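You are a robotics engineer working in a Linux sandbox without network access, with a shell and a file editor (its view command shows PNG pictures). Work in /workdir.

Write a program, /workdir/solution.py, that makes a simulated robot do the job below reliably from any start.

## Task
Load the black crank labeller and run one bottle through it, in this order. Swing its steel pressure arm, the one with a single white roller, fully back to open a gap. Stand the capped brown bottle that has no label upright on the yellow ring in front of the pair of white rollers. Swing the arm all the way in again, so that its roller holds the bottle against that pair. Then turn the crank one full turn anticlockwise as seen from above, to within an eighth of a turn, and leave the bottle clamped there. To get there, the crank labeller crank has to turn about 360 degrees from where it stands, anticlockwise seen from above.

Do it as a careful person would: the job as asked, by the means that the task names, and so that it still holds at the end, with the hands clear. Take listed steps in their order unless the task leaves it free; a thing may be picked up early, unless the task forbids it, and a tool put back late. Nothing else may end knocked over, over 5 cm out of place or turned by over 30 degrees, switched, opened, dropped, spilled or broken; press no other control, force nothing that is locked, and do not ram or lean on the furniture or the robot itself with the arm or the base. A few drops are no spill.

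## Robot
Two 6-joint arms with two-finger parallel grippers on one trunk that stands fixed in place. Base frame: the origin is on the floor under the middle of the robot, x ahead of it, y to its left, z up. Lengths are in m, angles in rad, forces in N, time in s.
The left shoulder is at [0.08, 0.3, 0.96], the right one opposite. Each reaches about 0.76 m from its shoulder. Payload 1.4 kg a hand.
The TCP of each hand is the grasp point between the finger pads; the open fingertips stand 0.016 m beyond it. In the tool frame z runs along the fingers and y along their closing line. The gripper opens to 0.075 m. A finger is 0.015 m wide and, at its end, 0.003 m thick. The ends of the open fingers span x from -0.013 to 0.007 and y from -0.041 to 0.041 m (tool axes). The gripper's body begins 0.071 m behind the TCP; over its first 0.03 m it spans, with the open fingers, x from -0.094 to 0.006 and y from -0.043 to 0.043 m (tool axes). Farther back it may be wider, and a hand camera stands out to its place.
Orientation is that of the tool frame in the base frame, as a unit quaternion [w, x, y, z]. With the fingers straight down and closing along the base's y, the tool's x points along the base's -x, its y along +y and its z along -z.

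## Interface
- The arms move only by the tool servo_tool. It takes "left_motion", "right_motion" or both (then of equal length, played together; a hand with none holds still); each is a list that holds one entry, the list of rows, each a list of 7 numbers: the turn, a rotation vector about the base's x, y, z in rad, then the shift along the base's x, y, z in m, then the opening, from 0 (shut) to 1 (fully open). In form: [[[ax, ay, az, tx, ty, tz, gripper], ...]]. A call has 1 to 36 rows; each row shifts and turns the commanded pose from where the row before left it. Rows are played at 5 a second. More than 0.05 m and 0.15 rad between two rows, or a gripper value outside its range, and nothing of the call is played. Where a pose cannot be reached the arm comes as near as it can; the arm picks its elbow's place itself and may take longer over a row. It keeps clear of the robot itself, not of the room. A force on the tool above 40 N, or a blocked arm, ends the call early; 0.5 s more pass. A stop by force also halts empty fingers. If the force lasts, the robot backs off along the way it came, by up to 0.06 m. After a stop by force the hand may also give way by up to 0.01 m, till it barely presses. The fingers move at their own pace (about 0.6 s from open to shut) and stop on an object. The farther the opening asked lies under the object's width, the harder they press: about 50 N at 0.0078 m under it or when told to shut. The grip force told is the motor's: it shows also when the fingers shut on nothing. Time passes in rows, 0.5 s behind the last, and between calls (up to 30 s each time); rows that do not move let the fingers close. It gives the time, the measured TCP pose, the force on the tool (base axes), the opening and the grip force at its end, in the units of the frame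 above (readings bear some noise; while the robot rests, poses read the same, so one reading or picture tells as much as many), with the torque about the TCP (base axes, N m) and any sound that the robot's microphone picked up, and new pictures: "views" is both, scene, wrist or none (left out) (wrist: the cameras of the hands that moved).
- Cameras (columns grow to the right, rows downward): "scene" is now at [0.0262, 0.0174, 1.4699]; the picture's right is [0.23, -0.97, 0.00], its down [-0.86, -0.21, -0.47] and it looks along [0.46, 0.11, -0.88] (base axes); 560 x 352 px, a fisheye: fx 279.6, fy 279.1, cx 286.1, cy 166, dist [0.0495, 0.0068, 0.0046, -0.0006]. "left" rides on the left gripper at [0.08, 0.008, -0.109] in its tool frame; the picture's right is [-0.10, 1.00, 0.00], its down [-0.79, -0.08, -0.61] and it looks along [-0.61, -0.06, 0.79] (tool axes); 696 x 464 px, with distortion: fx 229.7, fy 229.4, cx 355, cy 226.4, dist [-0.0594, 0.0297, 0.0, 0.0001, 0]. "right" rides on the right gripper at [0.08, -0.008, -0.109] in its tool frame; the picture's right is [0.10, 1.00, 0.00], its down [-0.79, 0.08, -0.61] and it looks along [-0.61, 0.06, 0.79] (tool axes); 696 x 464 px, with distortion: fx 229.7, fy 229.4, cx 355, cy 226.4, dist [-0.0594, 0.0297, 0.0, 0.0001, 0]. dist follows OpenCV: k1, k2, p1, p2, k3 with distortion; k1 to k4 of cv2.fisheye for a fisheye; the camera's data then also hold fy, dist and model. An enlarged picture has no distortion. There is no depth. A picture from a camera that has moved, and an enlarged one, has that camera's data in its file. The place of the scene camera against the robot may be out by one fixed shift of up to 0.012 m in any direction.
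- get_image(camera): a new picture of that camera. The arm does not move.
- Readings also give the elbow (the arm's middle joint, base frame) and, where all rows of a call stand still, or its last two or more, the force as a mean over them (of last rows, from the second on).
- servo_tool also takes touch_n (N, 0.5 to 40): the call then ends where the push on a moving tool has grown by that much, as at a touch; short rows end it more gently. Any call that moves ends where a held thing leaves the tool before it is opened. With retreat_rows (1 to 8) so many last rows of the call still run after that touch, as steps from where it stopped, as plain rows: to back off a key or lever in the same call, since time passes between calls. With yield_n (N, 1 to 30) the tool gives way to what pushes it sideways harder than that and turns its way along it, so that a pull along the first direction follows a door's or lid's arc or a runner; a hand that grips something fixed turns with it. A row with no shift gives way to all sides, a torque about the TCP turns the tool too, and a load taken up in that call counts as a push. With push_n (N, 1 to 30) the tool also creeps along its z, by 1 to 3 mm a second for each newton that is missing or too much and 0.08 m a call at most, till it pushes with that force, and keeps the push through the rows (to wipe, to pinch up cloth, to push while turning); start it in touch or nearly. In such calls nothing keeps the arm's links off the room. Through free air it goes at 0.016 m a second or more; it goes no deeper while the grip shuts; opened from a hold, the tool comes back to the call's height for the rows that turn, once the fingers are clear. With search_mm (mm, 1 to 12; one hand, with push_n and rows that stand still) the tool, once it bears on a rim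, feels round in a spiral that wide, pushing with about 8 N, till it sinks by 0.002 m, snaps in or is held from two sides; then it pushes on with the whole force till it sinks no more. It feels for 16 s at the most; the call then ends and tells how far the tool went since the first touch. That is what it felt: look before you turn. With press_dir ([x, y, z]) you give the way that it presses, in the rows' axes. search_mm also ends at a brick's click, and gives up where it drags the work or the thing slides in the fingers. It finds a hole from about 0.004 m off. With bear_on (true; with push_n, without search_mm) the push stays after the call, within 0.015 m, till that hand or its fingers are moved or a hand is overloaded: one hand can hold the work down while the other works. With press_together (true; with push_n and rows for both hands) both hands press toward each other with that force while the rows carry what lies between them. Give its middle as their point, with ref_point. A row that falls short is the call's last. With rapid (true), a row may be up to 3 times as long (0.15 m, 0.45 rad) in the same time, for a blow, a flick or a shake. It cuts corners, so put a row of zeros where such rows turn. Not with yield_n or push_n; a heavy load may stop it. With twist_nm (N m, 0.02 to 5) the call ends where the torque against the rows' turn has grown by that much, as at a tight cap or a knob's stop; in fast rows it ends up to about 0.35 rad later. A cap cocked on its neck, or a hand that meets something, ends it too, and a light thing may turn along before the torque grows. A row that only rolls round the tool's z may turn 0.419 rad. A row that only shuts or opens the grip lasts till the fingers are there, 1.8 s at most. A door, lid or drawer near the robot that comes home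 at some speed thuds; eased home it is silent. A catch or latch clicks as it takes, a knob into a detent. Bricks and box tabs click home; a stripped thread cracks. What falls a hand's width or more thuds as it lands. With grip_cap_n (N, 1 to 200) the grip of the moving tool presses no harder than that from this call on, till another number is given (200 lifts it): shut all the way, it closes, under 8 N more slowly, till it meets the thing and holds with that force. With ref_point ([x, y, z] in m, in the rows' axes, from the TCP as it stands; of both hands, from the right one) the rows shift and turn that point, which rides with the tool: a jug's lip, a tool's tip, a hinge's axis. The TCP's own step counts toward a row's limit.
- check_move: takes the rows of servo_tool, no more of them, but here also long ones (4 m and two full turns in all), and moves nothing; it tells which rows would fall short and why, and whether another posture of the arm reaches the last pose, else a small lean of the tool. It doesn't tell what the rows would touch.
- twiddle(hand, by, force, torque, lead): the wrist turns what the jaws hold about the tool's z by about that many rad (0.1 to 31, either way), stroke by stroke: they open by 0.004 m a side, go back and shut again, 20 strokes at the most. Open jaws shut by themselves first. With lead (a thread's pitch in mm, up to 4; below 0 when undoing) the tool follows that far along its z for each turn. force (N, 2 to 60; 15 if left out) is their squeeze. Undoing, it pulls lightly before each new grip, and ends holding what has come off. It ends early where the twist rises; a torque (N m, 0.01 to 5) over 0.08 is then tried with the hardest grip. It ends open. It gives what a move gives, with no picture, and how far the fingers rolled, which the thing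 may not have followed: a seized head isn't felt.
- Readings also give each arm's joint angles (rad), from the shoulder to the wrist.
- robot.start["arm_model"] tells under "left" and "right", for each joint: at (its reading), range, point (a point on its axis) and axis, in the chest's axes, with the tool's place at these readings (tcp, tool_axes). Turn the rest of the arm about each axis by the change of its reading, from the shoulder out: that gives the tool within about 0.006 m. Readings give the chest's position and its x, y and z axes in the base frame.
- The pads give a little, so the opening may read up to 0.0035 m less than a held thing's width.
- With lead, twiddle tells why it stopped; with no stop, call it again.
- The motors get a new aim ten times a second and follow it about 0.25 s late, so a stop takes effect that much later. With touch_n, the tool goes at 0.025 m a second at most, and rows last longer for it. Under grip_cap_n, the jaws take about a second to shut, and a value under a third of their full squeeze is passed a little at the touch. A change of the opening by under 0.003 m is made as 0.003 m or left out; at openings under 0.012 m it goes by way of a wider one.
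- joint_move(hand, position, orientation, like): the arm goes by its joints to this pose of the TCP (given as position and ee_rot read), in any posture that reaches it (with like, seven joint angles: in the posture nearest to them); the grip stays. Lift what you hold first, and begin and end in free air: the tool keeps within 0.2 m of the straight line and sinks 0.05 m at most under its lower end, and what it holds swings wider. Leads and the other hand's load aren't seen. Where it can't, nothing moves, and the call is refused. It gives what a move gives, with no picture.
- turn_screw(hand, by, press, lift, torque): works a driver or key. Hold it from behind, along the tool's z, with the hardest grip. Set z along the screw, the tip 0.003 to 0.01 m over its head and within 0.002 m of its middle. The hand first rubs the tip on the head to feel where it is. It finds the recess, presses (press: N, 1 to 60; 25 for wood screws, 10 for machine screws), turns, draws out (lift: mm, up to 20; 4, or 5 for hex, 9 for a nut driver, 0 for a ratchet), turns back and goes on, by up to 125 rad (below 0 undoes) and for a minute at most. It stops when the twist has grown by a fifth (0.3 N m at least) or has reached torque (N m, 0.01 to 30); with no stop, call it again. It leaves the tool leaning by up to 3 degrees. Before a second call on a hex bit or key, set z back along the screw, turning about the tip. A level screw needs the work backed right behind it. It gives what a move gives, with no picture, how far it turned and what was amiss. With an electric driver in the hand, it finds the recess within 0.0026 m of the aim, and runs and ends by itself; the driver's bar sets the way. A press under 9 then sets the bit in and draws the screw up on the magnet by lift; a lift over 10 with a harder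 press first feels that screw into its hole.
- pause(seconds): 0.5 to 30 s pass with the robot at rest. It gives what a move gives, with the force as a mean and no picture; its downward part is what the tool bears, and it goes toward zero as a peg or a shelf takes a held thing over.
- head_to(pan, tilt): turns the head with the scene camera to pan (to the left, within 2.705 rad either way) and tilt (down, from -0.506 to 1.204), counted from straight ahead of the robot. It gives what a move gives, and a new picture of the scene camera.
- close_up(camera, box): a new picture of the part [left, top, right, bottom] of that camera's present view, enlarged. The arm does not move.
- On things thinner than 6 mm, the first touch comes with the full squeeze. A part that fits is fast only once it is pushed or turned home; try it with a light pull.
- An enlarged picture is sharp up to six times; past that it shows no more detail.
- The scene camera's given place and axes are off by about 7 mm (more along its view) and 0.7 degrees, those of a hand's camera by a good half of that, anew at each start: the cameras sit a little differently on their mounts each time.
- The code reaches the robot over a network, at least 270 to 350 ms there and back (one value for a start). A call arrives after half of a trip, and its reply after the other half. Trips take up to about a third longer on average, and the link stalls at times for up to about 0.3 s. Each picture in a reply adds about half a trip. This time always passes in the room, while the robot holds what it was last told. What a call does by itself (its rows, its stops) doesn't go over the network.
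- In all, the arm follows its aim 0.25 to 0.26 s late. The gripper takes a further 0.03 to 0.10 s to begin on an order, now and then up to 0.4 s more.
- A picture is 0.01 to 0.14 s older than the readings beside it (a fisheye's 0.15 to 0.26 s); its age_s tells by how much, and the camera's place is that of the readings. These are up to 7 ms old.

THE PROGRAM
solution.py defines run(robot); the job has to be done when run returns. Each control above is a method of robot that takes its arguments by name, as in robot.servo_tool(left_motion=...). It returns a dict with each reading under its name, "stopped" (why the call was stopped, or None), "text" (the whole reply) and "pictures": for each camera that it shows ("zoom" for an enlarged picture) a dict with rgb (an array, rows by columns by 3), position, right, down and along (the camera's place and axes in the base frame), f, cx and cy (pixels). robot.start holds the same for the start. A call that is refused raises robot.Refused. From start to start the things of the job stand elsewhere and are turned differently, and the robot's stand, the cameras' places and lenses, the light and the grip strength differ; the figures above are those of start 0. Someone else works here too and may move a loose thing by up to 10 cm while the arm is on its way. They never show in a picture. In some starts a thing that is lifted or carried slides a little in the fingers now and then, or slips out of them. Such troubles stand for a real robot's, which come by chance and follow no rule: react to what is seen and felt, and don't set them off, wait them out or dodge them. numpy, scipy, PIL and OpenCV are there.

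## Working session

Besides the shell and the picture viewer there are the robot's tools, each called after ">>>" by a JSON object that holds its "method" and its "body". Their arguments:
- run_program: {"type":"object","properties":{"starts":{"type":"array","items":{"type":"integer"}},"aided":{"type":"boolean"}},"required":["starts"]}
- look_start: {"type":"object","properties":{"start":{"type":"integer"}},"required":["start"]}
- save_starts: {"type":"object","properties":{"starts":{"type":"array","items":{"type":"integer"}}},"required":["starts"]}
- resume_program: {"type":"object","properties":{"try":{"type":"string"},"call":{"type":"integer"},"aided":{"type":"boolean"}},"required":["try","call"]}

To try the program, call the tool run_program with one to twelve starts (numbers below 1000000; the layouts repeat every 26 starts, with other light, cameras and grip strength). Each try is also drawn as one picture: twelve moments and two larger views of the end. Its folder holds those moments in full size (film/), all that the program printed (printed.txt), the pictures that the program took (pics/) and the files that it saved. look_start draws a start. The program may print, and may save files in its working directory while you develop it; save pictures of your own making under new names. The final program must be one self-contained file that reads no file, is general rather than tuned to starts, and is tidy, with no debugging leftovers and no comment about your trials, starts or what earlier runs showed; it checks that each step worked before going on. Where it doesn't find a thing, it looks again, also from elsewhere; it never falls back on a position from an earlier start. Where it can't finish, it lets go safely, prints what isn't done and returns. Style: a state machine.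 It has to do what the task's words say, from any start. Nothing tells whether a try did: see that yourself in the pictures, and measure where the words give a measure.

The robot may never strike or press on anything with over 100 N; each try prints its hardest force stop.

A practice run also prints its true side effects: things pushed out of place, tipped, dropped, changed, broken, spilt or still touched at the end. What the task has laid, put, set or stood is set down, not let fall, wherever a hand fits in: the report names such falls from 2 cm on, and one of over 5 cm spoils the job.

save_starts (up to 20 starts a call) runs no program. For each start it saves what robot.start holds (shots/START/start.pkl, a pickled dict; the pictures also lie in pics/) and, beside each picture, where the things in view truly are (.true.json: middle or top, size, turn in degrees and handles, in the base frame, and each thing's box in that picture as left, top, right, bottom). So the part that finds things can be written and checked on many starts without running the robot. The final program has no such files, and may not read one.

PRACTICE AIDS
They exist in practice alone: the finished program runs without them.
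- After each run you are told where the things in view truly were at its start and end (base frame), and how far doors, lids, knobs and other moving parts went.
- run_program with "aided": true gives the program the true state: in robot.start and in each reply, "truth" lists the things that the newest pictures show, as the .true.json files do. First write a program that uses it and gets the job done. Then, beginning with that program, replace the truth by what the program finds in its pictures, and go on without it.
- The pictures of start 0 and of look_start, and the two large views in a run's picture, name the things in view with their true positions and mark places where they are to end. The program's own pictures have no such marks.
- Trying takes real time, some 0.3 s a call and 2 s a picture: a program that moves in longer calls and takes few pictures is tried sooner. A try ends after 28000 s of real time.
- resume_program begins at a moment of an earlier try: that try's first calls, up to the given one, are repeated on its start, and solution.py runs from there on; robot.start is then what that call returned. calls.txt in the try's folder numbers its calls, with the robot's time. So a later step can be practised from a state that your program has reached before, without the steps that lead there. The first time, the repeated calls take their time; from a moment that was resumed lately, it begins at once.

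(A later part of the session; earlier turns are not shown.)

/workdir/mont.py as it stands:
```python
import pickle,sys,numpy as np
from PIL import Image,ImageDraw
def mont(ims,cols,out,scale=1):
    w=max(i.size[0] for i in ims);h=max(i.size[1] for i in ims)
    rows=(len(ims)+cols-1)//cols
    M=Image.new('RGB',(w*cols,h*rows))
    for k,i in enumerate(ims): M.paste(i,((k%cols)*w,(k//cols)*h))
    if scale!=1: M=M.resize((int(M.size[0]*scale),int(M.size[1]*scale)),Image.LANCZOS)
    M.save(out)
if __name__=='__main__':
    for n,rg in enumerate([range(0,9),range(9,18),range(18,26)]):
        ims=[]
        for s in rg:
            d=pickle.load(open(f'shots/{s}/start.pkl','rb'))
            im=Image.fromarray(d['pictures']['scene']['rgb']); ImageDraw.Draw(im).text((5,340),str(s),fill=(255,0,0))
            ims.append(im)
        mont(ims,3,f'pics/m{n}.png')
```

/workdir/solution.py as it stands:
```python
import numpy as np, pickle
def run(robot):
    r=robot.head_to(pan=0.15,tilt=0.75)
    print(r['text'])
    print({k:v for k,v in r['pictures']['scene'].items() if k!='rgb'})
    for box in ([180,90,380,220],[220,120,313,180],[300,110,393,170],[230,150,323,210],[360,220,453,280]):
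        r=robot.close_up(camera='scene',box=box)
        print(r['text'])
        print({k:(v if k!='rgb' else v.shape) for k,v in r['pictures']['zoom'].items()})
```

>>> {"method": "run_program", "body": {"starts": [0]}}

```text
start 0: the program ran to its end; ended at 4 s after 6 calls; force stops 0; side effects: none; picture: runs/004_start0/film.png
truly, at the start (base frame, m): crank labeller pressure arm middle [0.571, 0.183, 0.965], turned to 50.0 degrees (shut 0.0, open 50.0); unlabelled full bottle middle [0.414, -0.119, 0.945], turned 46.0 degrees; labeller cradle top [0.62, 0.16, 0.93], turned -90.0 degrees; crank labeller crank middle [0.66, -0.043, 1.067], turned to 0.0 degrees (shut 0.0, open 360.0); open amber bottle middle [0.4, 0.43, 0.945], turned 0.0 degrees; bottle cap middle [0.4, -0.7, 0.986], turned 0.0 degrees; ginger syrup bottle middle [0.4, -0.7, 0.945], turned 0.0 degrees; crank labeller pressure roller middle [0.598, 0.16, 0.97], turned to -0.0 degrees (shut 0.0, open 360.0); unshrunk neck band middle [0.49, -0.64, 0.912], turned 0.0 degrees; bottle cap middle [0.4, -0.78, 0.986], turned 0.0 degrees; mint syrup bottle middle [0.4, -0.78, 0.945], turned 0.0 degrees; crank labeller left drive roller middle [0.648, 0.18, 0.958], turned to 0.0 degrees (shut 0.0, open 360.0); unshrunk neck band middle [0.539, -0.647, 0.912], turned 0.0 degrees; unshrunk neck band middle [0.498, -0.704, 0.912], turned 0.0 degrees; crank labeller right drive roller middle [0.648, 0.14, 0.958], turned to 0.0 degrees (shut 0.0, open 360.0); bottle cap middle [0.414, -0.119, 0.986], turned 46.0 degrees
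truly, at the end (base frame, m): crank labeller pressure arm middle [0.571, 0.183, 0.965], turned to 50.0 degrees (shut 0.0, open 50.0); unlabelled full bottle middle [0.414, -0.119, 0.945], turned 46.0 degrees; labeller cradle top [0.62, 0.16, 0.93], turned -90.0 degrees; crank labeller crank middle [0.66, -0.043, 1.067], turned to 0.0 degrees (shut 0.0, open 360.0); open amber bottle middle [0.4, 0.43, 0.945], turned 0.0 degrees; bottle cap middle [0.4, -0.7, 0.986], turned 0.0 degrees; ginger syrup bottle middle [0.4, -0.7, 0.945], turned 0.0 degrees; crank labeller pressure roller middle [0.598, 0.16, 0.97], turned to -0.0 degrees (shut 0.0, open 360.0); unshrunk neck band middle [0.49, -0.64, 0.912], turned 0.0 degrees; bottle cap middle [0.4, -0.78, 0.986], turned 0.0 degrees; mint syrup bottle middle [0.4, -0.78, 0.945], turned 0.0 degrees; crank labeller left drive roller middle [0.648, 0.18, 0.958], turned to 0.0 degrees (shut 0.0, open 360.0); unshrunk neck band middle [0.539, -0.647, 0.912], turned 0.0 degrees; unshrunk neck band middle [0.498, -0.704, 0.912], turned 0.0 degrees; crank labeller right drive roller middle [0.648, 0.14, 0.958], turned to 0.0 degrees (shut 0.0, open 360.0); bottle cap middle [0.414, -0.119, 0.986], turned 46.0 degrees
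truly, parts that move: crank labeller pressure arm turns from 0 (shut) to 50 (open) degrees: 50 at the start, 50 to 50 on the way, 50 at the end; crank labeller crank turns from 0 (shut) to 360 (open) degrees: 0 at the start, 0 to 0 on the way, 0 at the end; crank labeller pressure roller turns from 0 (shut) to 360 (open) degrees: -0 at the start, -0 to -0 on the way, -0 at the end; crank labeller left drive roller turns from 0 (shut) to 360 (open) degrees: 0 at the start, 0 to 0 on the way, 0 at the end; crank labeller right drive roller turns from 0 (shut) to 360 (open) degrees: 0 at the start, 0 to 0 on the way, 0 at the end
003, 1.0, -0.004]
left_contact_force: [-0.5, -0.7, 0.2]
left_moment: [0.02, 0.0, 0.01]
left_width: 0.075
left_finger_force: 0.0
left_joint angles: [0.002, 0.084, 0.0, 1.525, 1.531, 1.564, -0.003]
left_elbow: [0.1019, 0.3, 1.223]
right_position: [0.238, -0.461, 1.0344]
right_ee_rot: [0.004, 0.003, 1.0, 0.001]
right_contact_force: [0.2, -0.2, 0.3]
right_moment: [0.02, 0.01, -0.01]
right_width: 0.075
right_finger_force: 0.1
right_joint angles: [-0.632, 0.023, 0.0, 1.585, 1.531, 1.566, -0.627]
right_elbow: [0.081, -0.315, 1.2239]
chest position: [-0.0, 0.0001, 0.9601]
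chest axes: [[1.0, 0.0, 0.0], [0.0, 1.0, 0.0], [0.0, 0.0, 1.0]]
head pan, tilt: [0.15, 0.75]
{'position': array([0.0506, 0.0146, 1.4982]), 'right': array([ 0.1499, -0.9887,  0.    ]), 'down': array([-0.6738, -0.1022, -0.7318]), 'along': array([ 0.7235,  0.1097, -0.6815]), 'f': 279.6, 'cx': 286.1, 'cy': 166.0, 'fy': 279.1, 'dist': array([ 0.0495,  0.0068,  0.0046, -0.0006]), 'model': 'fisheye', 'age_s': 0.205}
2.64 times; it has an f, cx and cy of its own
{'position': array([0.0506, 0.0146, 1.4982]), 'right': array([ 0.1499, -0.9887,  0.    ]), 'down': array([-0.6738, -0.1021, -0.7319]), 'along': array([ 0.7236,  0.1097, -0.6815]), 'f': 737.7, 'cx': 298.1, 'cy': 311.6, 'age_s': 0.207, 'rgb': (560, 560, 3)}
5.90 times; it has an f, cx and cy of its own
{'position': array([0.0506, 0.0146, 1.4982]), 'right': array([ 0.1499, -0.9887,  0.    ]), 'down': array([-0.6738, -0.1021, -0.7319]), 'along': array([ 0.7236,  0.1097, -0.6815]), 'f': 1649.3, 'cx': 399.1, 'cy': 377.0, 'age_s': 0.199, 'rgb': (560, 560, 3)}
5.65 times; it has an f, cx and cy of its own
{'position': array([0.0506, 0.0146, 1.4982]), 'right': array([ 0.1499, -0.9887,  0.    ]), 'down': array([-0.6738, -0.1021, -0.7319]), 'along': array([ 0.7236,  0.1097, -0.6815]), 'f': 1580.6, 'cx': -78.6, 'cy': 435.5, 'age_s': 0.192, 'rgb': (560, 560, 3)}
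5.92 times; it has an f, cx and cy of its own
{'position': array([0.0506, 0.0146, 1.4982]), 'right': array([ 0.1499, -0.9887,  0.    ]), 'down': array([-0.6738, -0.1021, -0.7319]), 'along': array([ 0.7236,  0.1097, -0.6815]), 'f': 1655.8, 'cx': 338.6, 'cy': 195.1, 'age_s': 0.207, 'rgb': (560, 560, 3)}
4.67 times; it has an f, cx and cy of its own
{'position': array([0.0506, 0.0146, 1.4982]), 'right': array([ 0.1499, -0.9887,  0.    ]), 'down': array([-0.6738, -0.1021, -0.7319]), 'along': array([ 0.7236,  0.1097, -0.6815]), 'f': 1305.7, 'cx': -356.0, 'cy': -163.8, 'age_s': 0.183, 'rgb': (560, 560, 3)}
```

```bash
cd /workdir; ls -R runs/004_start0; cat runs/004_start0/calls.txt; python3 -c "
from mont import mont
from PIL import Image
import glob
f=sorted(glob.glob('runs/004_start0/pics/*zoom*.png'))
mont([Image.open(x) for x in f],3,'pics/z.png')"
```

```text
runs/004_start0:
calls.txt
film
film.png
pics
printed.txt
solution.py

runs/004_start0/film:
00_0s.png
01_0s.png
02_0s.png
03_1s.png
04_1s.png
05_1s.png
06_1s.png
07_1s.png
08_1s.png
09_4s.png
10_4s.png
11_4s.png

runs/004_start0/pics:
000_left.json
000_left.png
000_right.json
000_right.png
000_scene.json
000_scene.png
001_scene.json
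001_scene.png
002_zoom.json
002_zoom.png
003_zoom.json
003_zoom.png
004_zoom.json
004_zoom.png
005_zoom.json
005_zoom.png
006_zoom.json
006_zoom.png
1 1.4 s head_to
2 1.9 s close_up
3 2.4 s close_up
4 2.9 s close_up
5 3.4 s close_up
6 3.9 s close_up
```

View /workdir/pics/z.png

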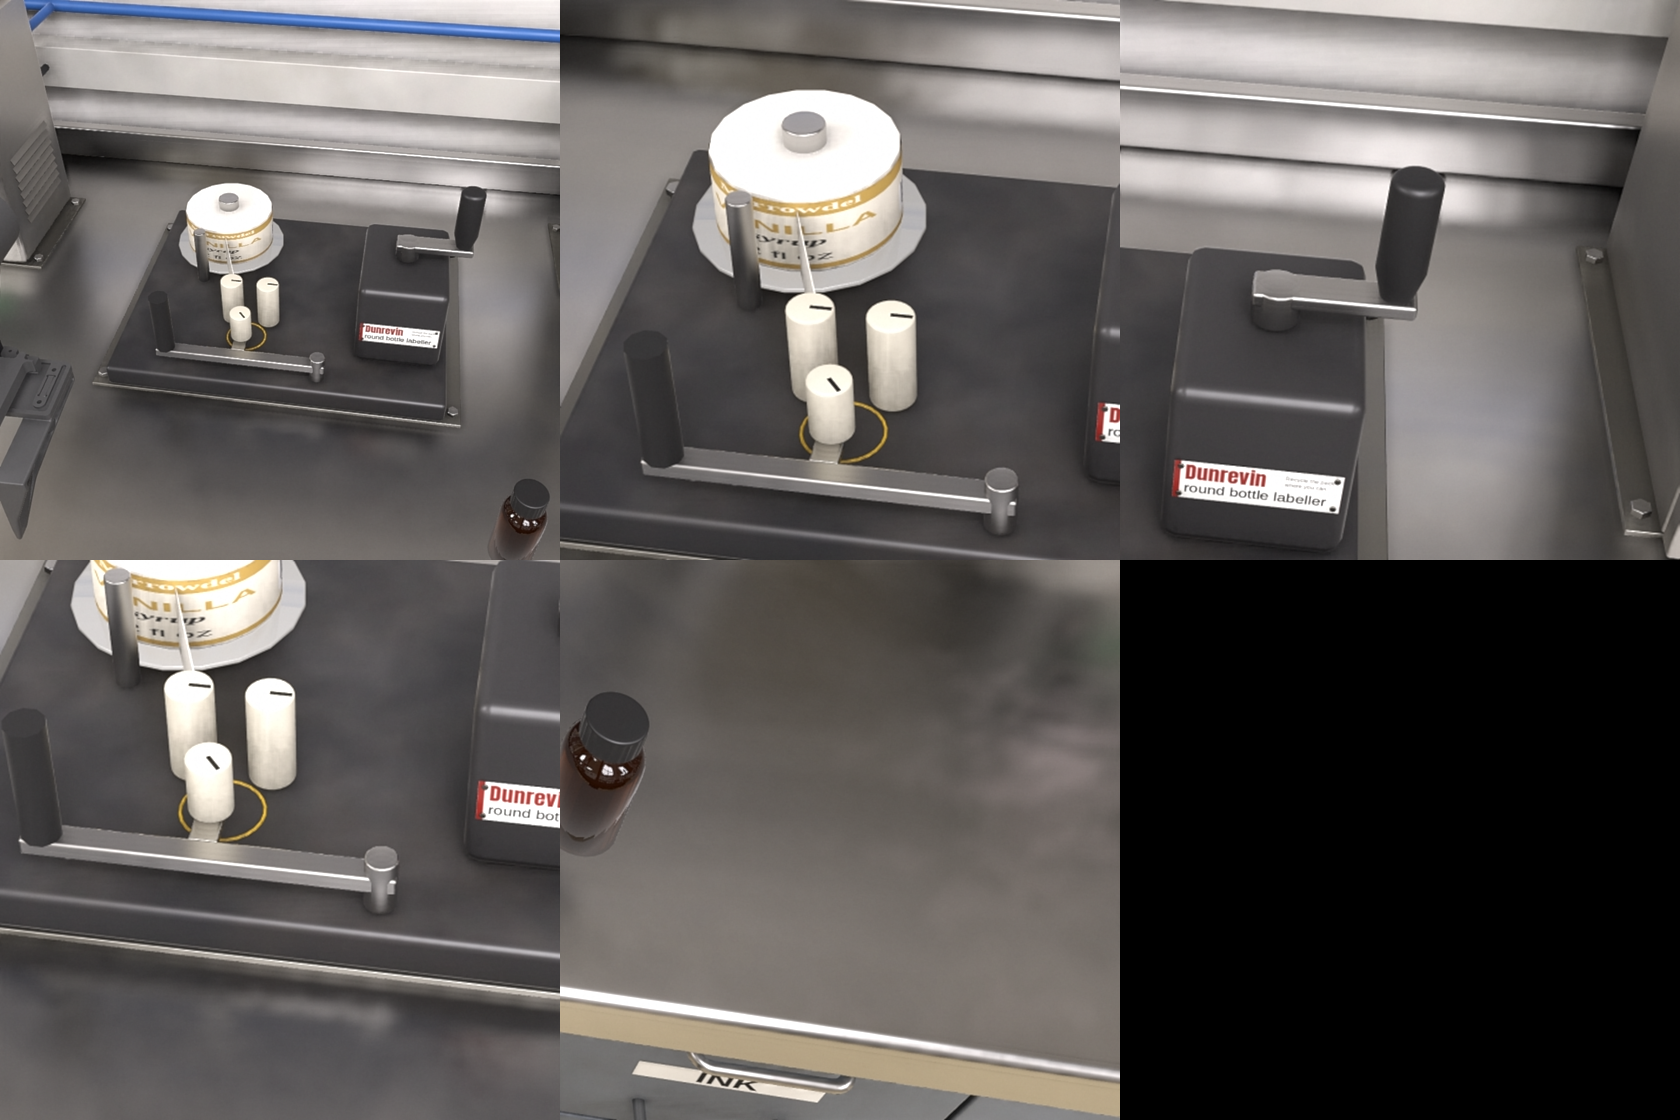

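```bash
mkdir -p /workdir/dev; cd /workdir/dev; cat > kin.py <<'E'
import numpy as np
from scipy.spatial.transform import Rotation as Rot
from scipy.optimize import least_squares
def rv(v): return Rot.from_rotvec(v).as_matrix()
def tool_axes(yaw,pitch,roll=0.0):
    """fingers point along yaw (about z), pitch below the horizon, roll about the fingers; degrees"""
    y,p,r=np.radians([yaw,pitch,roll])
    R0=np.array([[-np.sin(p),0,np.cos(p)],[0,1,0],[-np.cos(p),0,-np.sin(p)]])
    return rv([0,0,y])@R0@rv([0,0,r])
class Arm:
    def __init__(s,m,chest=(0,0,0.96)):
        s.idx=[i for i in range(7) if np.linalg.norm(m['axis'][i])>0.5]
        s.at=np.array(m['at'])[s.idx]; s.rng=np.array(m['range'])[s.idx]
        s.pt=np.array(m['point'])[s.idx]+chest; s.ax=np.array(m['axis'])[s.idx]
        s.ax/=np.linalg.norm(s.ax,axis=1)[:,None]
        s.tcp=np.array(m['tcp'])+chest; s.R=np.array(m['tool_axes']).T
    def fk(s,q,pts=False):
        R=np.eye(3);t=np.zeros(3);P=[]
        for i in range(6):
            P.append(R@s.pt[i]+t)
            Ri=rv(s.ax[i]*(q[i]-s.at[i])); ti=s.pt[i]-Ri@s.pt[i]
            t=R@ti+t;R=R@Ri
        if pts: return P
        return R@s.tcp+t,R@s.R
    def ik(s,p,R,q0=None):
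        q0=s.at if q0 is None else q0
        lo=s.rng[:,0].copy();hi=s.rng[:,1]; lo[2]=0.24
        def f(q):
            a,b=s.fk(q); return np.r_[a-p,0.2*Rot.from_matrix(b@R.T).as_rotvec()]
        r=least_squares(f,np.clip(q0,lo+1e-3,hi-1e-3),bounds=(lo,hi))
        return r.x,np.linalg.norm(r.fun)
if __name__=='__main__':
    import pickle
    np.set_printoptions(precision=3,suppress=True)
    d=pickle.load(open('../shots/0/start.pkl','rb'))
    L=Arm(d['arm_model']['left']);Rr=Arm(d['arm_model']['right'])
    print(L.R, Rr.R)
    for name,A,p,yaws in [('cradle',L,[.62,.16,1.016],[-40,-25,-14,0,15,30]),('cradle',L,[.62,.11,1.016],[-40,-25,-14,0,15]),('bottle',L,[.42,-.19,.986],[-53,-40,-20]),('bottle far',L,[.47,-.27,.986],[-53]),
        ('handle',L,[.57,.235,.995],[-30,-7,20]),('handle open',L,[.447,.178,.995],[-30,-17,0,20,43]),
        ('crankfar',Rr,[.709,.019,1.10],[10,26,40]),('crankfar',Rr,[.70,.015,1.10],[26]),('crankside',Rr,[.636,.044,1.10],[10,26,40]),('cranknear',Rr,[.611,-.029,1.10],[26])]:
        for y in yaws:
            best=None
            for pit in range(90,-30,-2):
                q,e=A.ik(np.array(p),tool_axes(y,pit))
                if e<1e-4: best=(pit,q);break
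            print(name,p,y,best)
E
python3 kin.py
```

```text
[[-1.     0.005 -0.   ]
 [ 0.005  1.    -0.007]
 [ 0.    -0.007 -1.   ]] [[-1.     0.005  0.007]
 [ 0.005  1.     0.002]
 [-0.007  0.002 -1.   ]]
cradle [0.62, 0.16, 1.016] -40 (46, array([ 0.172,  0.863,  0.578,  1.005,  1.215, -0.396]))
cradle [0.62, 0.16, 1.016] -25 (50, array([ 0.217,  0.941,  0.404,  1.11 ,  1.431, -0.169]))
cradle [0.62, 0.16, 1.016] -14 (50, array([0.245, 0.899, 0.486, 1.058, 1.571, 0.   ]))
cradle [0.62, 0.16, 1.016] 0 (50, array([0.28 , 0.987, 0.312, 1.164, 1.749, 0.217]))
cradle [0.62, 0.16, 1.016] 15 (46, array([0.326, 0.91 , 0.486, 1.069, 1.966, 0.447]))
cradle [0.62, 0.16, 1.016] 30 (40, array([0.38 , 0.981, 0.381, 1.144, 2.217, 0.685]))
cradle [0.62, 0.11, 1.016] -40 (44, array([ 0.264,  0.871,  0.588,  0.929,  1.263, -0.312]))
cradle [0.62, 0.11, 1.016] -25 (46, array([ 0.309,  0.861,  0.595,  0.922,  1.483, -0.092]))
cradle [0.62, 0.11, 1.016] -14 (48, array([0.34 , 1.027, 0.253, 1.13 , 1.635, 0.071]))
cradle [0.62, 0.11, 1.016] 0 (46, array([0.38 , 0.957, 0.405, 1.048, 1.831, 0.279]))
cradle [0.62, 0.11, 1.016] 15 (42, array([0.429, 1.006, 0.331, 1.096, 2.064, 0.505]))
bottle [0.42, -0.19, 0.986] -53 (48, array([0.939, 1.071, 0.299, 1.038, 1.58 , 0.01 ]))
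bottle [0.42, -0.19, 0.986] -40 (46, array([0.975, 0.969, 0.515, 0.909, 1.762, 0.201]))
bottle [0.42, -0.19, 0.986] -20 (42, array([1.035, 1.102, 0.271, 1.058, 2.061, 0.501]))
bottle far [0.47, -0.27, 0.986] -53 (26, array([0.952, 1.155, 0.398, 0.472, 1.595, 0.012]))
handle [0.57, 0.235, 0.995] -30 (64, array([ 0.1  ,  0.877,  0.515,  1.331,  1.39 , -0.385]))
handle [0.57, 0.235, 0.995] -7 (66, array([0.127, 0.934, 0.401, 1.387, 1.573, 0.004]))
handle [0.57, 0.235, 0.995] 20 (64, array([0.158, 0.913, 0.446, 1.38 , 1.785, 0.463]))
handle open [0.447, 0.178, 0.995] -30 (84, array([ 0.319,  0.659,  0.872,  1.508,  1.55 , -0.204]))
handle open [0.447, 0.178, 0.995] -17 (84, array([0.305, 0.661, 0.868, 1.508, 1.572, 0.008]))
handle open [0.447, 0.178, 0.995] 0 (84, array([0.287, 0.656, 0.876, 1.509, 1.6  , 0.285]))
handle open [0.447, 0.178, 0.995] 20 (84, array([0.268, 0.639, 0.904, 1.513, 1.631, 0.614]))
handle open [0.447, 0.178, 0.995] 43 (84, array([0.25 , 0.608, 0.955, 1.523, 1.659, 0.998]))
crankfar [0.709, 0.019, 1.1] 10 (4, array([0.537, 1.12 , 0.343, 0.182, 1.932, 0.026]))
crankfar [0.709, 0.019, 1.1] 26 (6, array([0.458, 1.046, 0.457, 0.172, 1.575, 0.   ]))
crankfar [0.709, 0.019, 1.1] 40 (4, array([ 0.388,  1.069,  0.445,  0.13 ,  1.261, -0.022]))
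crankfar [0.7, 0.015, 1.1] 26 (10, array([0.458, 1.088, 0.304, 0.353, 1.575, 0.001]))
crankside [0.636, 0.044, 1.1] 10 (16, array([0.637, 0.914, 0.534, 0.433, 2.014, 0.136]))
crankside [0.636, 0.044, 1.1] 26 (20, array([0.561, 0.934, 0.441, 0.547, 1.671, 0.037]))
crankside [0.636, 0.044, 1.1] 40 (20, array([ 0.496,  0.976,  0.358,  0.593,  1.381, -0.07 ]))
cranknear [0.611, -0.029, 1.1] 26 (32, array([0.458, 0.838, 0.44 , 0.851, 1.574, 0.002]))
```

```bash
cd /workdir/dev; cat > base0.py <<'E'
import numpy as np, pickle, json
from scipy.spatial.transform import Rotation as Rot
np.set_printoptions(precision=4,suppress=True,linewidth=200)
def rv(v): return Rot.from_rotvec(v).as_matrix()
def logR(R): return Rot.from_matrix(R).as_rotvec()
def quatR(q): return Rot.from_quat([q[1],q[2],q[3],q[0]]).as_matrix()
def tool_axes(yaw,pitch,roll=0.0):
    y,p,r=np.radians([yaw,pitch,roll])
    R0=np.array([[-np.sin(p),0,np.cos(p)],[0,1,0],[-np.cos(p),0,-np.sin(p)]])
    return rv([0,0,y])@R0@rv([0,0,r])
LOG=[]
class Hand:
    def __init__(s,robot,side):
        s.robot=robot;s.side=side;s.read(robot.start);s.cp=s.p.copy();s.cR=s.R.copy();s.g=1.0
    def read(s,r):
        s.p=np.array(r[s.side+'_position']);s.R=quatR(r[s.side+'_ee_rot']);s.f=np.array(r[s.side+'_contact_force']);s.w=r[s.side+'_width'];s.q=r[s.side+'_joint angles']
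    def path(s,poses,step=0.03,turn=0.12,hold=0,**kw):
        rows=[];p,R=s.cp,s.cR
        for P,Q,g in poses:
            P=np.array(P,float)
            w=logR(Q@R.T);n=max(1,int(np.ceil(max(np.linalg.norm(P-p)/step,np.linalg.norm(w)/turn))))
            rows+=[list(w/n)+list((P-p)/n)+[g]]*n
            p,R=P,Q;s.g=g
        rows+=[[0]*6+[s.g]]*hold
        for i in range(0,len(rows),36):
            r=s.robot.servo_tool(**{s.side+'_motion':[[[float(x) for x in w] for w in rows[i:i+36]]]},**kw)
            if r['stopped']: break
        s.cp,s.cR=p,R;s.read(r)
        print(s.side,'cmd',p,'err mm',(s.p-p)*1000,'rot',np.degrees(logR(s.R@R.T)),'F',s.f,'w',s.w,'stop',r['stopped'],'t',r['time_s'])
        s.last=r
        return r
    def go(s,P,Q,g=None,**kw): return s.path([(P,Q,s.g if g is None else g)],**kw)
def keep(tag,r):
    LOG.append((tag,{k:v for k,v in r.items()}))
def dump():
    pickle.dump(LOG,open('log.pkl','wb'))
E
cat > e1.py <<'E'
def run(robot):
    L=Hand(robot,'left');R=Hand(robot,'right')
    keep('start',robot.start)
    keep('head',robot.head_to(pan=0.15,tilt=0.75))
    keep('z',robot.close_up(camera='scene',box=[200,100,380,220]))
    r=L.go([0.36,0.26,1.15],tool_axes(-10,70),hold=1,views='wrist');keep('L',r);print(r['text'])
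    r=L.go([0.36,0.26,1.15],tool_axes(-10,70),hold=1)
    for P,y,p in [([0.46,0.22,1.15],-12,55),([0.53,0.2,1.10],-12,45),([0.56,0.18,1.07],-25,42),([0.56,0.10,1.13],-30,35)]:
        r=L.go(P,tool_axes(y,p),hold=1,views='both');keep('L',r)
    r=L.go([0.36,0.26,1.15],tool_axes(-10,70),hold=1)
    for P,y,p in [([0.35,-0.3,1.15],10,55),([0.5,-0.10,1.15],26,35),([0.57,-0.06,1.13],26,15)]:
        r=R.go(P,tool_axes(y,p),hold=1,views='both');keep('R',r)
    keep('z',robot.close_up(camera='scene',box=[260,100,440,260]))
    dump()
E
cat base0.py e1.py > ../solution.py
```

```text
(no output)
```

>>> {"method": "run_program", "body": {"starts": [0], "aided": true}}

```text
start 0: the program ran to its end; ended at 23 s after 13 calls; force stops 0; side effects: none; picture: runs/005_start0/film.png
truly, at the start (base frame, m): crank labeller pressure arm middle [0.571, 0.183, 0.965], turned to 50.0 degrees (shut 0.0, open 50.0); unlabelled full bottle middle [0.414, -0.119, 0.945], turned 46.0 degrees; labeller cradle top [0.62, 0.16, 0.93], turned -90.0 degrees; crank labeller crank middle [0.66, -0.043, 1.067], turned to 0.0 degrees (shut 0.0, open 360.0); open amber bottle middle [0.4, 0.43, 0.945], turned 0.0 degrees; bottle cap middle [0.4, -0.7, 0.986], turned 0.0 degrees; ginger syrup bottle middle [0.4, -0.7, 0.945], turned 0.0 degrees; crank labeller pressure roller middle [0.598, 0.16, 0.97], turned to -0.0 degrees (shut 0.0, open 360.0); unshrunk neck band middle [0.49, -0.64, 0.912], turned 0.0 degrees; bottle cap middle [0.4, -0.78, 0.986], turned 0.0 degrees; mint syrup bottle middle [0.4, -0.78, 0.945], turned 0.0 degrees; crank labeller left drive roller middle [0.648, 0.18, 0.958], turned to 0.0 degrees (shut 0.0, open 360.0); unshrunk neck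 band middle [0.539, -0.647, 0.912], turned 0.0 degrees; unshrunk neck band middle [0.498, -0.704, 0.912], turned 0.0 degrees; crank labeller right drive roller middle [0.648, 0.14, 0.958], turned to 0.0 degrees (shut 0.0, open 360.0); bottle cap middle [0.414, -0.119, 0.986], turned 46.0 degrees
truly, at the end (base frame, m): crank labeller pressure arm middle [0.571, 0.183, 0.965], turned to 50.0 degrees (shut 0.0, open 50.0); unlabelled full bottle middle [0.414, -0.119, 0.945], turned 46.0 degrees; labeller cradle top [0.62, 0.16, 0.93], turned -90.0 degrees; crank labeller crank middle [0.66, -0.043, 1.067], turned to 0.0 degrees (shut 0.0, open 360.0); bottle cap middle [0.414, -0.119, 0.986], turned 46.0 degrees; open amber bottle middle [0.4, 0.43, 0.945], turned 0.0 degrees; shrink oven door middle [0.658, -0.355, 1.039], turned to 0.0 degrees (shut 0.0, open 120.0); crank labeller pressure roller middle [0.598, 0.16, 0.97], turned to -0.0 degrees (shut 0.0, open 360.0); crank labeller left drive roller middle [0.648, 0.18, 0.958], turned to 0.0 degrees (shut 0.0, open 360.0); shrink oven run button middle [0.667, -0.505, 1.0], slid to -0.0 (shut 0.0, open 0.004); crank labeller right drive roller middle [0.648, 0.14, 0.958], turned to 0.0 degrees (shut 0.0, open 360.0); shrink oven heat dial middle [0.658, -0.525, 1.078], turned to -0.0 degrees (shut 0.0, open 120.0); open amber bottle middle [0.4, 0.7, 0.945], turned 0.0 degrees
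truly, parts that move: crank labeller pressure arm turns from 0 (shut) to 50 (open) degrees: 50 at the start, 50 to 50 on the way, 50 at the end; crank labeller crank turns from 0 (shut) to 360 (open) degrees: 0 at the start, 0 to 0 on the way, 0 at the end; crank labeller pressure roller turns from 0 (shut) to 360 (open) degrees: -0 at the start, -0 to -0 on the way, -0 at the end; crank labeller left drive roller turns from 0 (shut) to 360 (open) degrees: 0 at the start, 0 to 0 on the way, 0 at the end; crank labeller right drive roller turns from 0 (shut) to 360 (open) degrees: 0 at the start, 0 to 0 on the way, 0 at the end; crank labeller label reel turns from 0 (shut) to 360 (open) degrees: 0 at the start, 0 to 0 on the way, 0 at the end; air rinser power switch turns from 0 (shut) to 90 (open) degrees: 0 at the start, 0 to 0 on the way, 0 at the end; shrink oven door turns from 0 (shut) to 120 (open) degrees: 0 at the start, 0 to 0 on the way, 0 at the end
left cmd [0.36 0.26 1.15] err mm [ -51.4   37.8 -113.2] rot [ 1.2826 18.9502  9.375 ] F [-0.5  0.  -1.4] w 0.075 stop None t 3.1
time_s: 3.1
left_position: [0.3086, 0.2978, 1.0368]
left_ee_rot: [0.009, 0.004, 1.0, -0.004]
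left_contact_force: [-0.5, 0.0, -1.4]
left_moment: [0.01, -0.05, 0.02]
left_width: 0.075
left_finger_force: 0.1
left_joint angles: [0.003, 0.084, 0.0, 1.51, 1.531, 1.562, -0.005]
left_elbow: [0.1019, 0.3, 1.223]
left hand out of reach, approached as far as the arm can: row 1 (row 1: joint 4 at its end (1 is at the shoulder); short by 0.02 m and 0.052 rad)
right_position: [0.238, -0.461, 1.0344]
right_ee_rot: [0.004, 0.003, 1.0, 0.001]
right_contact_force: [0.5, -0.2, 0.6]
right_moment: [-0.01, -0.01, 0.01]
right_width: 0.075
right_finger_force: 0.0
right_joint angles: [-0.632, 0.023, 0.0, 1.585, 1.531, 1.566, -0.627]
right_elbow: [0.081, -0.315, 1.2239]
left joints allow a turn about the tool's z of: [2.094, -2.094]
chest position: [-0.0, 0.0001, 0.9601]
chest axes: [[1.0, 0.0, 0.0], [0.0, 1.0, 0.0], [0.0, 0.0, 1.0]]
head pan, tilt: [0.148, 0.752]
left cmd [0.36 0.26 1.15] err mm [ -51.4   37.8 -113.2] rot [ 1.2826 18.9502  9.375 ] F [-1.6 -0.5 -1.7] w 0.075 stop None t 4.5
left cmd [0.46 0.22 1.15] err mm [ -55.    39.1 -111.4] rot [ 0.0777 19.1151  8.0249] F [-3.9  0.7 -2.4] w 0.075 stop None t 6.4
left cmd [0.53 0.2  1.1 ] err mm [ -49.6   38.3 -106.2] rot [-1.4728 18.6247  7.4905] F [0.6 0.6 1.9] w 0.075 stop None t 8.4
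left cmd [0.56 0.18 1.07] err mm [ -52.    36.8 -106.3] rot [ 2.3095 18.6918  7.7801] F [-1.1  0.6  0.9] w 0.075 stop None t 10.1
left cmd [0.56 0.1  1.13] err mm [ -51.3   35.6 -114.7] rot [ 3.5958 19.7017  5.9414] F [-1.7  0.6 -4.3] w 0.075 stop None t 12.3
left cmd [0.36 0.26 1.15] err mm [ -48.5   31.7 -113.3] rot [ 1.0663 18.1604  8.8896] F [ 3.4 -0.2  0.7] w 0.075 stop None t 15.4
right cmd [ 0.35 -0.3   1.15] err mm [ -94.5 -135.3 -100.7] rot [-2.5985 29.1759 -8.0959] F [-2.2 -0.4 -0.8] w 0.075 stop None t 16.7
right cmd [ 0.5  -0.1   1.15] err mm [ -96.5 -133.7 -100.4] rot [-7.9051 28.295  -6.9649] F [-6.4 -2.9 -4.4] w 0.075 stop None t 19.8
right cmd [ 0.57 -0.06  1.13] err mm [ -92.3 -134.8 -100.1] rot [-6.3426 29.0581 -5.0094] F [3.1 0.  1.5] w 0.075 stop None t 21.8
```

```bash
cd /workdir/dev; python3 - <<'E'
s=open('base0.py').read()
k=open('kin.py').read()
arm=k[k.index('class Arm'):k.index("if __name__")]
s=s.replace('LOG=[]','from scipy.optimize import least_squares\n'+arm+'LOG=[]')
s=s.replace("s.g=1.0\n","s.g=1.0;s.arm=Arm(robot.start['arm_model'][side])\n")
s=s.replace("    def go(s,","""    def jgo(s,P,Q,g=None,**kw):
        A=s.arm;q0,e0=A.ik(s.cp,s.cR,np.array(s.q)[A.idx]);q1,e=A.ik(np.array(P,float),Q,q0)
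        if e>1e-3: print('IK short',e)
        n=max(1,int(np.ceil(np.abs(q1-q0).max()/0.07)))
        return s.path([A.fk(q0+(q1-q0)*t)+(s.g if g is None else g,) for t in np.linspace(0,1,n+1)[1:]],step=0.045,turn=0.14,**kw)
    def go(s,""")
s=s.replace("        s.last=r\n","        s.last=r\n        for l in r['text'].split('\\n'):\n            if ': [' not in l and not l.startswith(('time_s','left_','right_')): print('   >>',l)\n")
open('base0.py','w').write(s)
E
cat > e1.py <<'E'
def run(robot):
    L=Hand(robot,'left');R=Hand(robot,'right')
    keep('start',robot.start)
    keep('head',robot.head_to(pan=0.15,tilt=0.75))
    keep('z',robot.close_up(camera='scene',box=[200,100,380,220]))
    r=L.jgo([0.36,0.26,1.15],tool_axes(-10,60),hold=1,views='wrist');keep('L',r)
    for i in range(6): L.go(L.cp+[0,0,0.003],L.cR)
    for i in range(6): L.go(L.cp+[0,0.003,0],L.cR)
    for i in range(6): L.go(L.cp+[0.003,0,0],L.cR)
    for P,y,p in [([0.46,0.22,1.15],-12,50),([0.53,0.2,1.10],-12,45),([0.56,0.18,1.07],-25,42),([0.56,0.10,1.13],-30,30)]:
        r=L.jgo(P,tool_axes(y,p),hold=1,views='both');keep('L',r)
        keep('zL',robot.close_up(camera='left',box=[215,0,495,280]))
    r=L.jgo([0.36,0.26,1.15],tool_axes(-10,60),hold=1)
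    for P,y,p in [([0.35,-0.3,1.15],10,55),([0.5,-0.10,1.15],26,35),([0.57,-0.06,1.13],26,15)]:
        r=R.jgo(P,tool_axes(y,p),hold=1,views='both');keep('R',r)
    keep('z',robot.close_up(camera='scene',box=[260,100,440,260]))
    dump()
E
cat base0.py e1.py > ../solution.py
```

```text
(no output)
```

>>> {"method": "run_program", "body": {"starts": [0], "aided": true}}

```text
start 0: the program ran to its end; ended at 48 s after 34 calls; force stops 0; side effects: none; picture: runs/006_start0/film.png
truly, at the start (base frame, m): crank labeller pressure arm middle [0.571, 0.183, 0.965], turned to 50.0 degrees (shut 0.0, open 50.0); unlabelled full bottle middle [0.414, -0.119, 0.945], turned 46.0 degrees; labeller cradle top [0.62, 0.16, 0.93], turned -90.0 degrees; crank labeller crank middle [0.66, -0.043, 1.067], turned to 0.0 degrees (shut 0.0, open 360.0); open amber bottle middle [0.4, 0.43, 0.945], turned 0.0 degrees; bottle cap middle [0.4, -0.7, 0.986], turned 0.0 degrees; ginger syrup bottle middle [0.4, -0.7, 0.945], turned 0.0 degrees; crank labeller pressure roller middle [0.598, 0.16, 0.97], turned to -0.0 degrees (shut 0.0, open 360.0); unshrunk neck band middle [0.49, -0.64, 0.912], turned 0.0 degrees; bottle cap middle [0.4, -0.78, 0.986], turned 0.0 degrees; mint syrup bottle middle [0.4, -0.78, 0.945], turned 0.0 degrees; crank labeller left drive roller middle [0.648, 0.18, 0.958], turned to 0.0 degrees (shut 0.0, open 360.0); unshrunk neck band middle [0.539, -0.647, 0.912], turned 0.0 degrees; unshrunk neck band middle [0.498, -0.704, 0.912], turned 0.0 degrees; crank labeller right drive roller middle [0.648, 0.14, 0.958], turned to 0.0 degrees (shut 0.0, open 360.0); bottle cap middle [0.414, -0.119, 0.986], turned 46.0 degrees
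truly, at the end (base frame, m): crank labeller pressure arm middle [0.571, 0.183, 0.965], turned to 50.0 degrees (shut 0.0, open 50.0); unlabelled full bottle middle [0.414, -0.119, 0.945], turned 46.0 degrees; labeller cradle top [0.62, 0.16, 0.93], turned -90.0 degrees; crank labeller crank middle [0.66, -0.043, 1.067], turned to 0.0 degrees (shut 0.0, open 360.0); bottle cap middle [0.414, -0.119, 0.986], turned 46.0 degrees; open amber bottle middle [0.4, 0.43, 0.945], turned 0.0 degrees; crank labeller pressure roller middle [0.598, 0.16, 0.97], turned to -0.0 degrees (shut 0.0, open 360.0); crank labeller right drive roller middle [0.648, 0.14, 0.958], turned to 0.0 degrees (shut 0.0, open 360.0); crank labeller left drive roller middle [0.648, 0.18, 0.958], turned to 0.0 degrees (shut 0.0, open 360.0); shrink oven door middle [0.658, -0.355, 1.039], turned to 0.0 degrees (shut 0.0, open 120.0); crank labeller label reel middle [0.775, 0.21, 0.966], turned to 0.0 degrees (shut 0.0, open 360.0)
truly, parts that move: crank labeller pressure arm turns from 0 (shut) to 50 (open) degrees: 50 at the start, 50 to 50 on the way, 50 at the end; crank labeller crank turns from 0 (shut) to 360 (open) degrees: 0 at the start, 0 to 0 on the way, 0 at the end; crank labeller pressure roller turns from 0 (shut) to 360 (open) degrees: -0 at the start, -0 to -0 on the way, -0 at the end; crank labeller left drive roller turns from 0 (shut) to 360 (open) degrees: 0 at the start, 0 to 0 on the way, 0 at the end; crank labeller right drive roller turns from 0 (shut) to 360 (open) degrees: 0 at the start, 0 to 0 on the way, 0 at the end; crank labeller label reel turns from 0 (shut) to 360 (open) degrees: 0 at the start, 0 to 0 on the way, 0 at the end; shrink oven door turns from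 0 (shut) to 120 (open) degrees: 0 at the start, 0 to 0 on the way, 0 at the end; shrink oven heat dial turns from 0 (shut) to 120 (open) degrees: -0 at the start, -0 to -0 on the way, -0 at the end
r mm [ 0.7 -0.3 -5.8] rot [ 0.1621 -0.4033 -0.0476] F [ 0.9 -1.3  0.3] w 0.075 stop None t 11.8
left cmd [0.36  0.266 1.168] err mm [ 0.8 -0.4 -5.7] rot [ 0.2133 -0.4078  0.2026] F [-0.1 -0.6  0.7] w 0.075 stop None t 12.8
left cmd [0.36  0.269 1.168] err mm [ 1.3 -0.7 -5.8] rot [ 0.2133 -0.4078  0.2026] F [-0.6 -0.8  0.8] w 0.075 stop None t 13.8
left cmd [0.36  0.272 1.168] err mm [ 1.8 -0.  -5.6] rot [ 0.2133 -0.4078  0.2026] F [ 1.  -0.9 -0.2] w 0.075 stop None t 14.9
left cmd [0.36  0.275 1.168] err mm [ 2.  -0.4 -5.6] rot [ 0.2036 -0.518   0.2051] F [ 1.5 -0.9  1.8] w 0.075 stop None t 15.9
left cmd [0.36  0.278 1.168] err mm [ 2.2 -0.9 -5.6] rot [ 0.2036 -0.518   0.2051] F [ 1.  -1.6  0.9] w 0.075 stop None t 17.0
left cmd [0.363 0.278 1.168] err mm [-0.6  0.1 -6. ] rot [ 0.2036 -0.518   0.2051] F [-2.8 -0.6 -3.2] w 0.075 stop None t 18.0
left cmd [0.366 0.278 1.168] err mm [-1.1 -0.  -5.5] rot [ 0.2036 -0.518   0.2051] F [-4.  -0.7 -6.9] w 0.075 stop None t 19.0
left cmd [0.369 0.278 1.168] err mm [-1.6  0.5 -6.8] rot [ 0.2157 -0.3779  0.212 ] F [-2.4 -1.3 -5. ] w 0.075 stop None t 20.1
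left cmd [0.372 0.278 1.168] err mm [-0.7  0.3 -5.7] rot [ 0.1229 -0.5109  0.0652] F [-5.  -1.3 -7.8] w 0.075 stop None t 21.1
left cmd [0.375 0.278 1.168] err mm [-0.7  0.8 -5.1] rot [ 0.1132 -0.621   0.0678] F [-5.1 -2.2 -7. ] w 0.075 stop None t 22.1
left cmd [0.378 0.278 1.168] err mm [-1.8  0.5 -5.9] rot [ 0.1325 -0.4007  0.0627] F [-3.  -1.1 -4.8] w 0.075 stop None t 23.2
left cmd [0.46 0.22 1.15] err mm [-3.2  2.2 -4.7] rot [ 0.0686  0.2432 -0.2035] F [-2.9  1.1 -2.9] w 0.075 stop None t 25.2
left cmd [0.53 0.2  1.1 ] err mm [-1.7  2.2  1.2] rot [-0.203  -0.6795  0.0103] F [-1.8  0.6  0.2] w 0.075 stop None t 28.1
left cmd [0.56 0.18 1.07] err mm [-2.4 -0.9  1. ] rot [-0.2624 -0.6655  0.5471] F [-0.3 -1.   2.3] w 0.075 stop None t 30.6
left cmd [0.56 0.1  1.13] err mm [ -0.3   0.5 -17.4] rot [ 0.4239  1.2353 -0.0663] F [-4.9  2.  -5.3] w 0.075 stop None t 33.0
left cmd [0.36 0.26 1.15] err mm [ 1.2 -2.3 -5.8] rot [-0.1884 -0.0094 -0.3844] F [ 4.2 -0.8  5.4] w 0.075 stop None t 37.7
right cmd [ 0.35 -0.3   1.15] err mm [-2.2 -0.7 -7. ] rot [-0.4266  1.3658  0.1261] F [ 0.2 -0.6 -2.1] w 0.075 stop None t 40.5
right cmd [ 0.5  -0.1   1.15] err mm [-3.  -2.2  0.5] rot [-0.4493  0.5024  0.4165] F [-3.2 -1.1 -4.7] w 0.075 stop None t 43.5
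right cmd [ 0.57 -0.06  1.13] err mm [-1.1 -2.7  5.5] rot [-0.1906 -0.0306  0.0748] F [ 0.2 -0.3  1.5] w 0.075 stop None t 47.1
```

```bash
cd /workdir; head -9 runs/006_start0/printed.txt; ls runs/006_start0 runs/006_start0/pics | tr '\n' ' '; python3 -c "
from mont import mont
from PIL import Image
import glob
f=sorted(glob.glob('runs/006_start0/pics/*left*.png'))[2:]+sorted(glob.glob('runs/006_start0/pics/*right*.png'))[2:]
print(f)
mont([Image.open(x).rotate(180) for x in f],2,'pics/z.png')"
```

```text
left cmd [0.36 0.26 1.15] err mm [ 0.   1.9 -3.2] rot [0.1384 0.6883 0.3992] F [ 3.7 -0.7  3.7] w 0.075 stop None t 4.3
left cmd [0.36  0.26  1.153] err mm [ 0.7  1.5 -2.8] rot [0.0069 0.1144 0.2625] F [-1.5  1.2 -4.3] w 0.075 stop None t 5.5
left cmd [0.36  0.26  1.156] err mm [0.7 1.3 0.2] rot [ 0.0246 -0.6134  0.3987] F [-3.   0.6 -3.9] w 0.075 stop None t 6.6
left cmd [0.36  0.26  1.159] err mm [ 1.1  1.2 -1.3] rot [ 0.0464 -0.3632  0.403 ] F [-2.3  0.6 -4. ] w 0.075 stop None t 7.6
left cmd [0.36  0.26  1.162] err mm [ 0.5  1.3 -1.3] rot [ 0.0464 -0.3632  0.403 ] F [-3.6  0.5 -5.9] w 0.075 stop None t 8.7
left cmd [0.36  0.26  1.165] err mm [ 0.3  1.3 -2.8] rot [-0.0369 -0.386   0.2538] F [-2.   1.1 -5.7] w 0.075 stop None t 9.7
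left cmd [0.36  0.26  1.168] err mm [ 0.4  1.4 -5.9] rot [-0.0369 -0.386   0.2538] F [-3.1  0.3 -4.1] w 0.075 stop None t 10.8
   >> left hand out of reach, approached as far as the arm can: row 1 (row 1: joint 4 at its end (1 is at the shoulder); short by 0.005 m and 0.0 rad)
left cmd [0.36  0.263 1.168] err mm [ 0.7 -0.3 -5.8] rot [ 0.1621 -0.4033 -0.0476] F [ 0.9 -1.3  0.3] w 0.075 stop None t 11.8
runs/006_start0: calls.txt film film.png log.pkl pics printed.txt solution.py  runs/006_start0/pics: 000_left.json 000_left.png 000_right.json 000_right.png 000_scene.json 000_scene.png 001_scene.json 001_scene.png 002_zoom.json 002_zoom.png 003_left.json 003_left.png 026_left.json 026_left.png 026_scene.json 026_scene.png 027_zoom.json 027_zoom.png 028_left.json 028_left.png 028_scene.json 028_scene.png 029_zoom.json 029_zoom.png 030_left.json 030_left.png 030_scene.json 030_scene.png 031_zoom.json 031_zoom.png 032_left.json 032_left.png 032_scene.json 032_scene.png 033_zoom.json 033_zoom.png 035_right.json 035_right.png 035_scene.json 035_scene.png 036_right.json 036_right.png 036_scene.json 036_scene.png 037_right.json 037_right.png 037_scene.json 037_scene.png 038_zoom.json 038_zoom.png ['runs/006_start0/pics/026_left.png', 'runs/006_start0/pics/028_left.png', 'runs/006_start0/pics/030_left.png', 'runs/006_start0/pics/032_left.png', 'runs/006_start0/pics/036_right.png', 'runs/006_start0/pics/037_right.png']
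```

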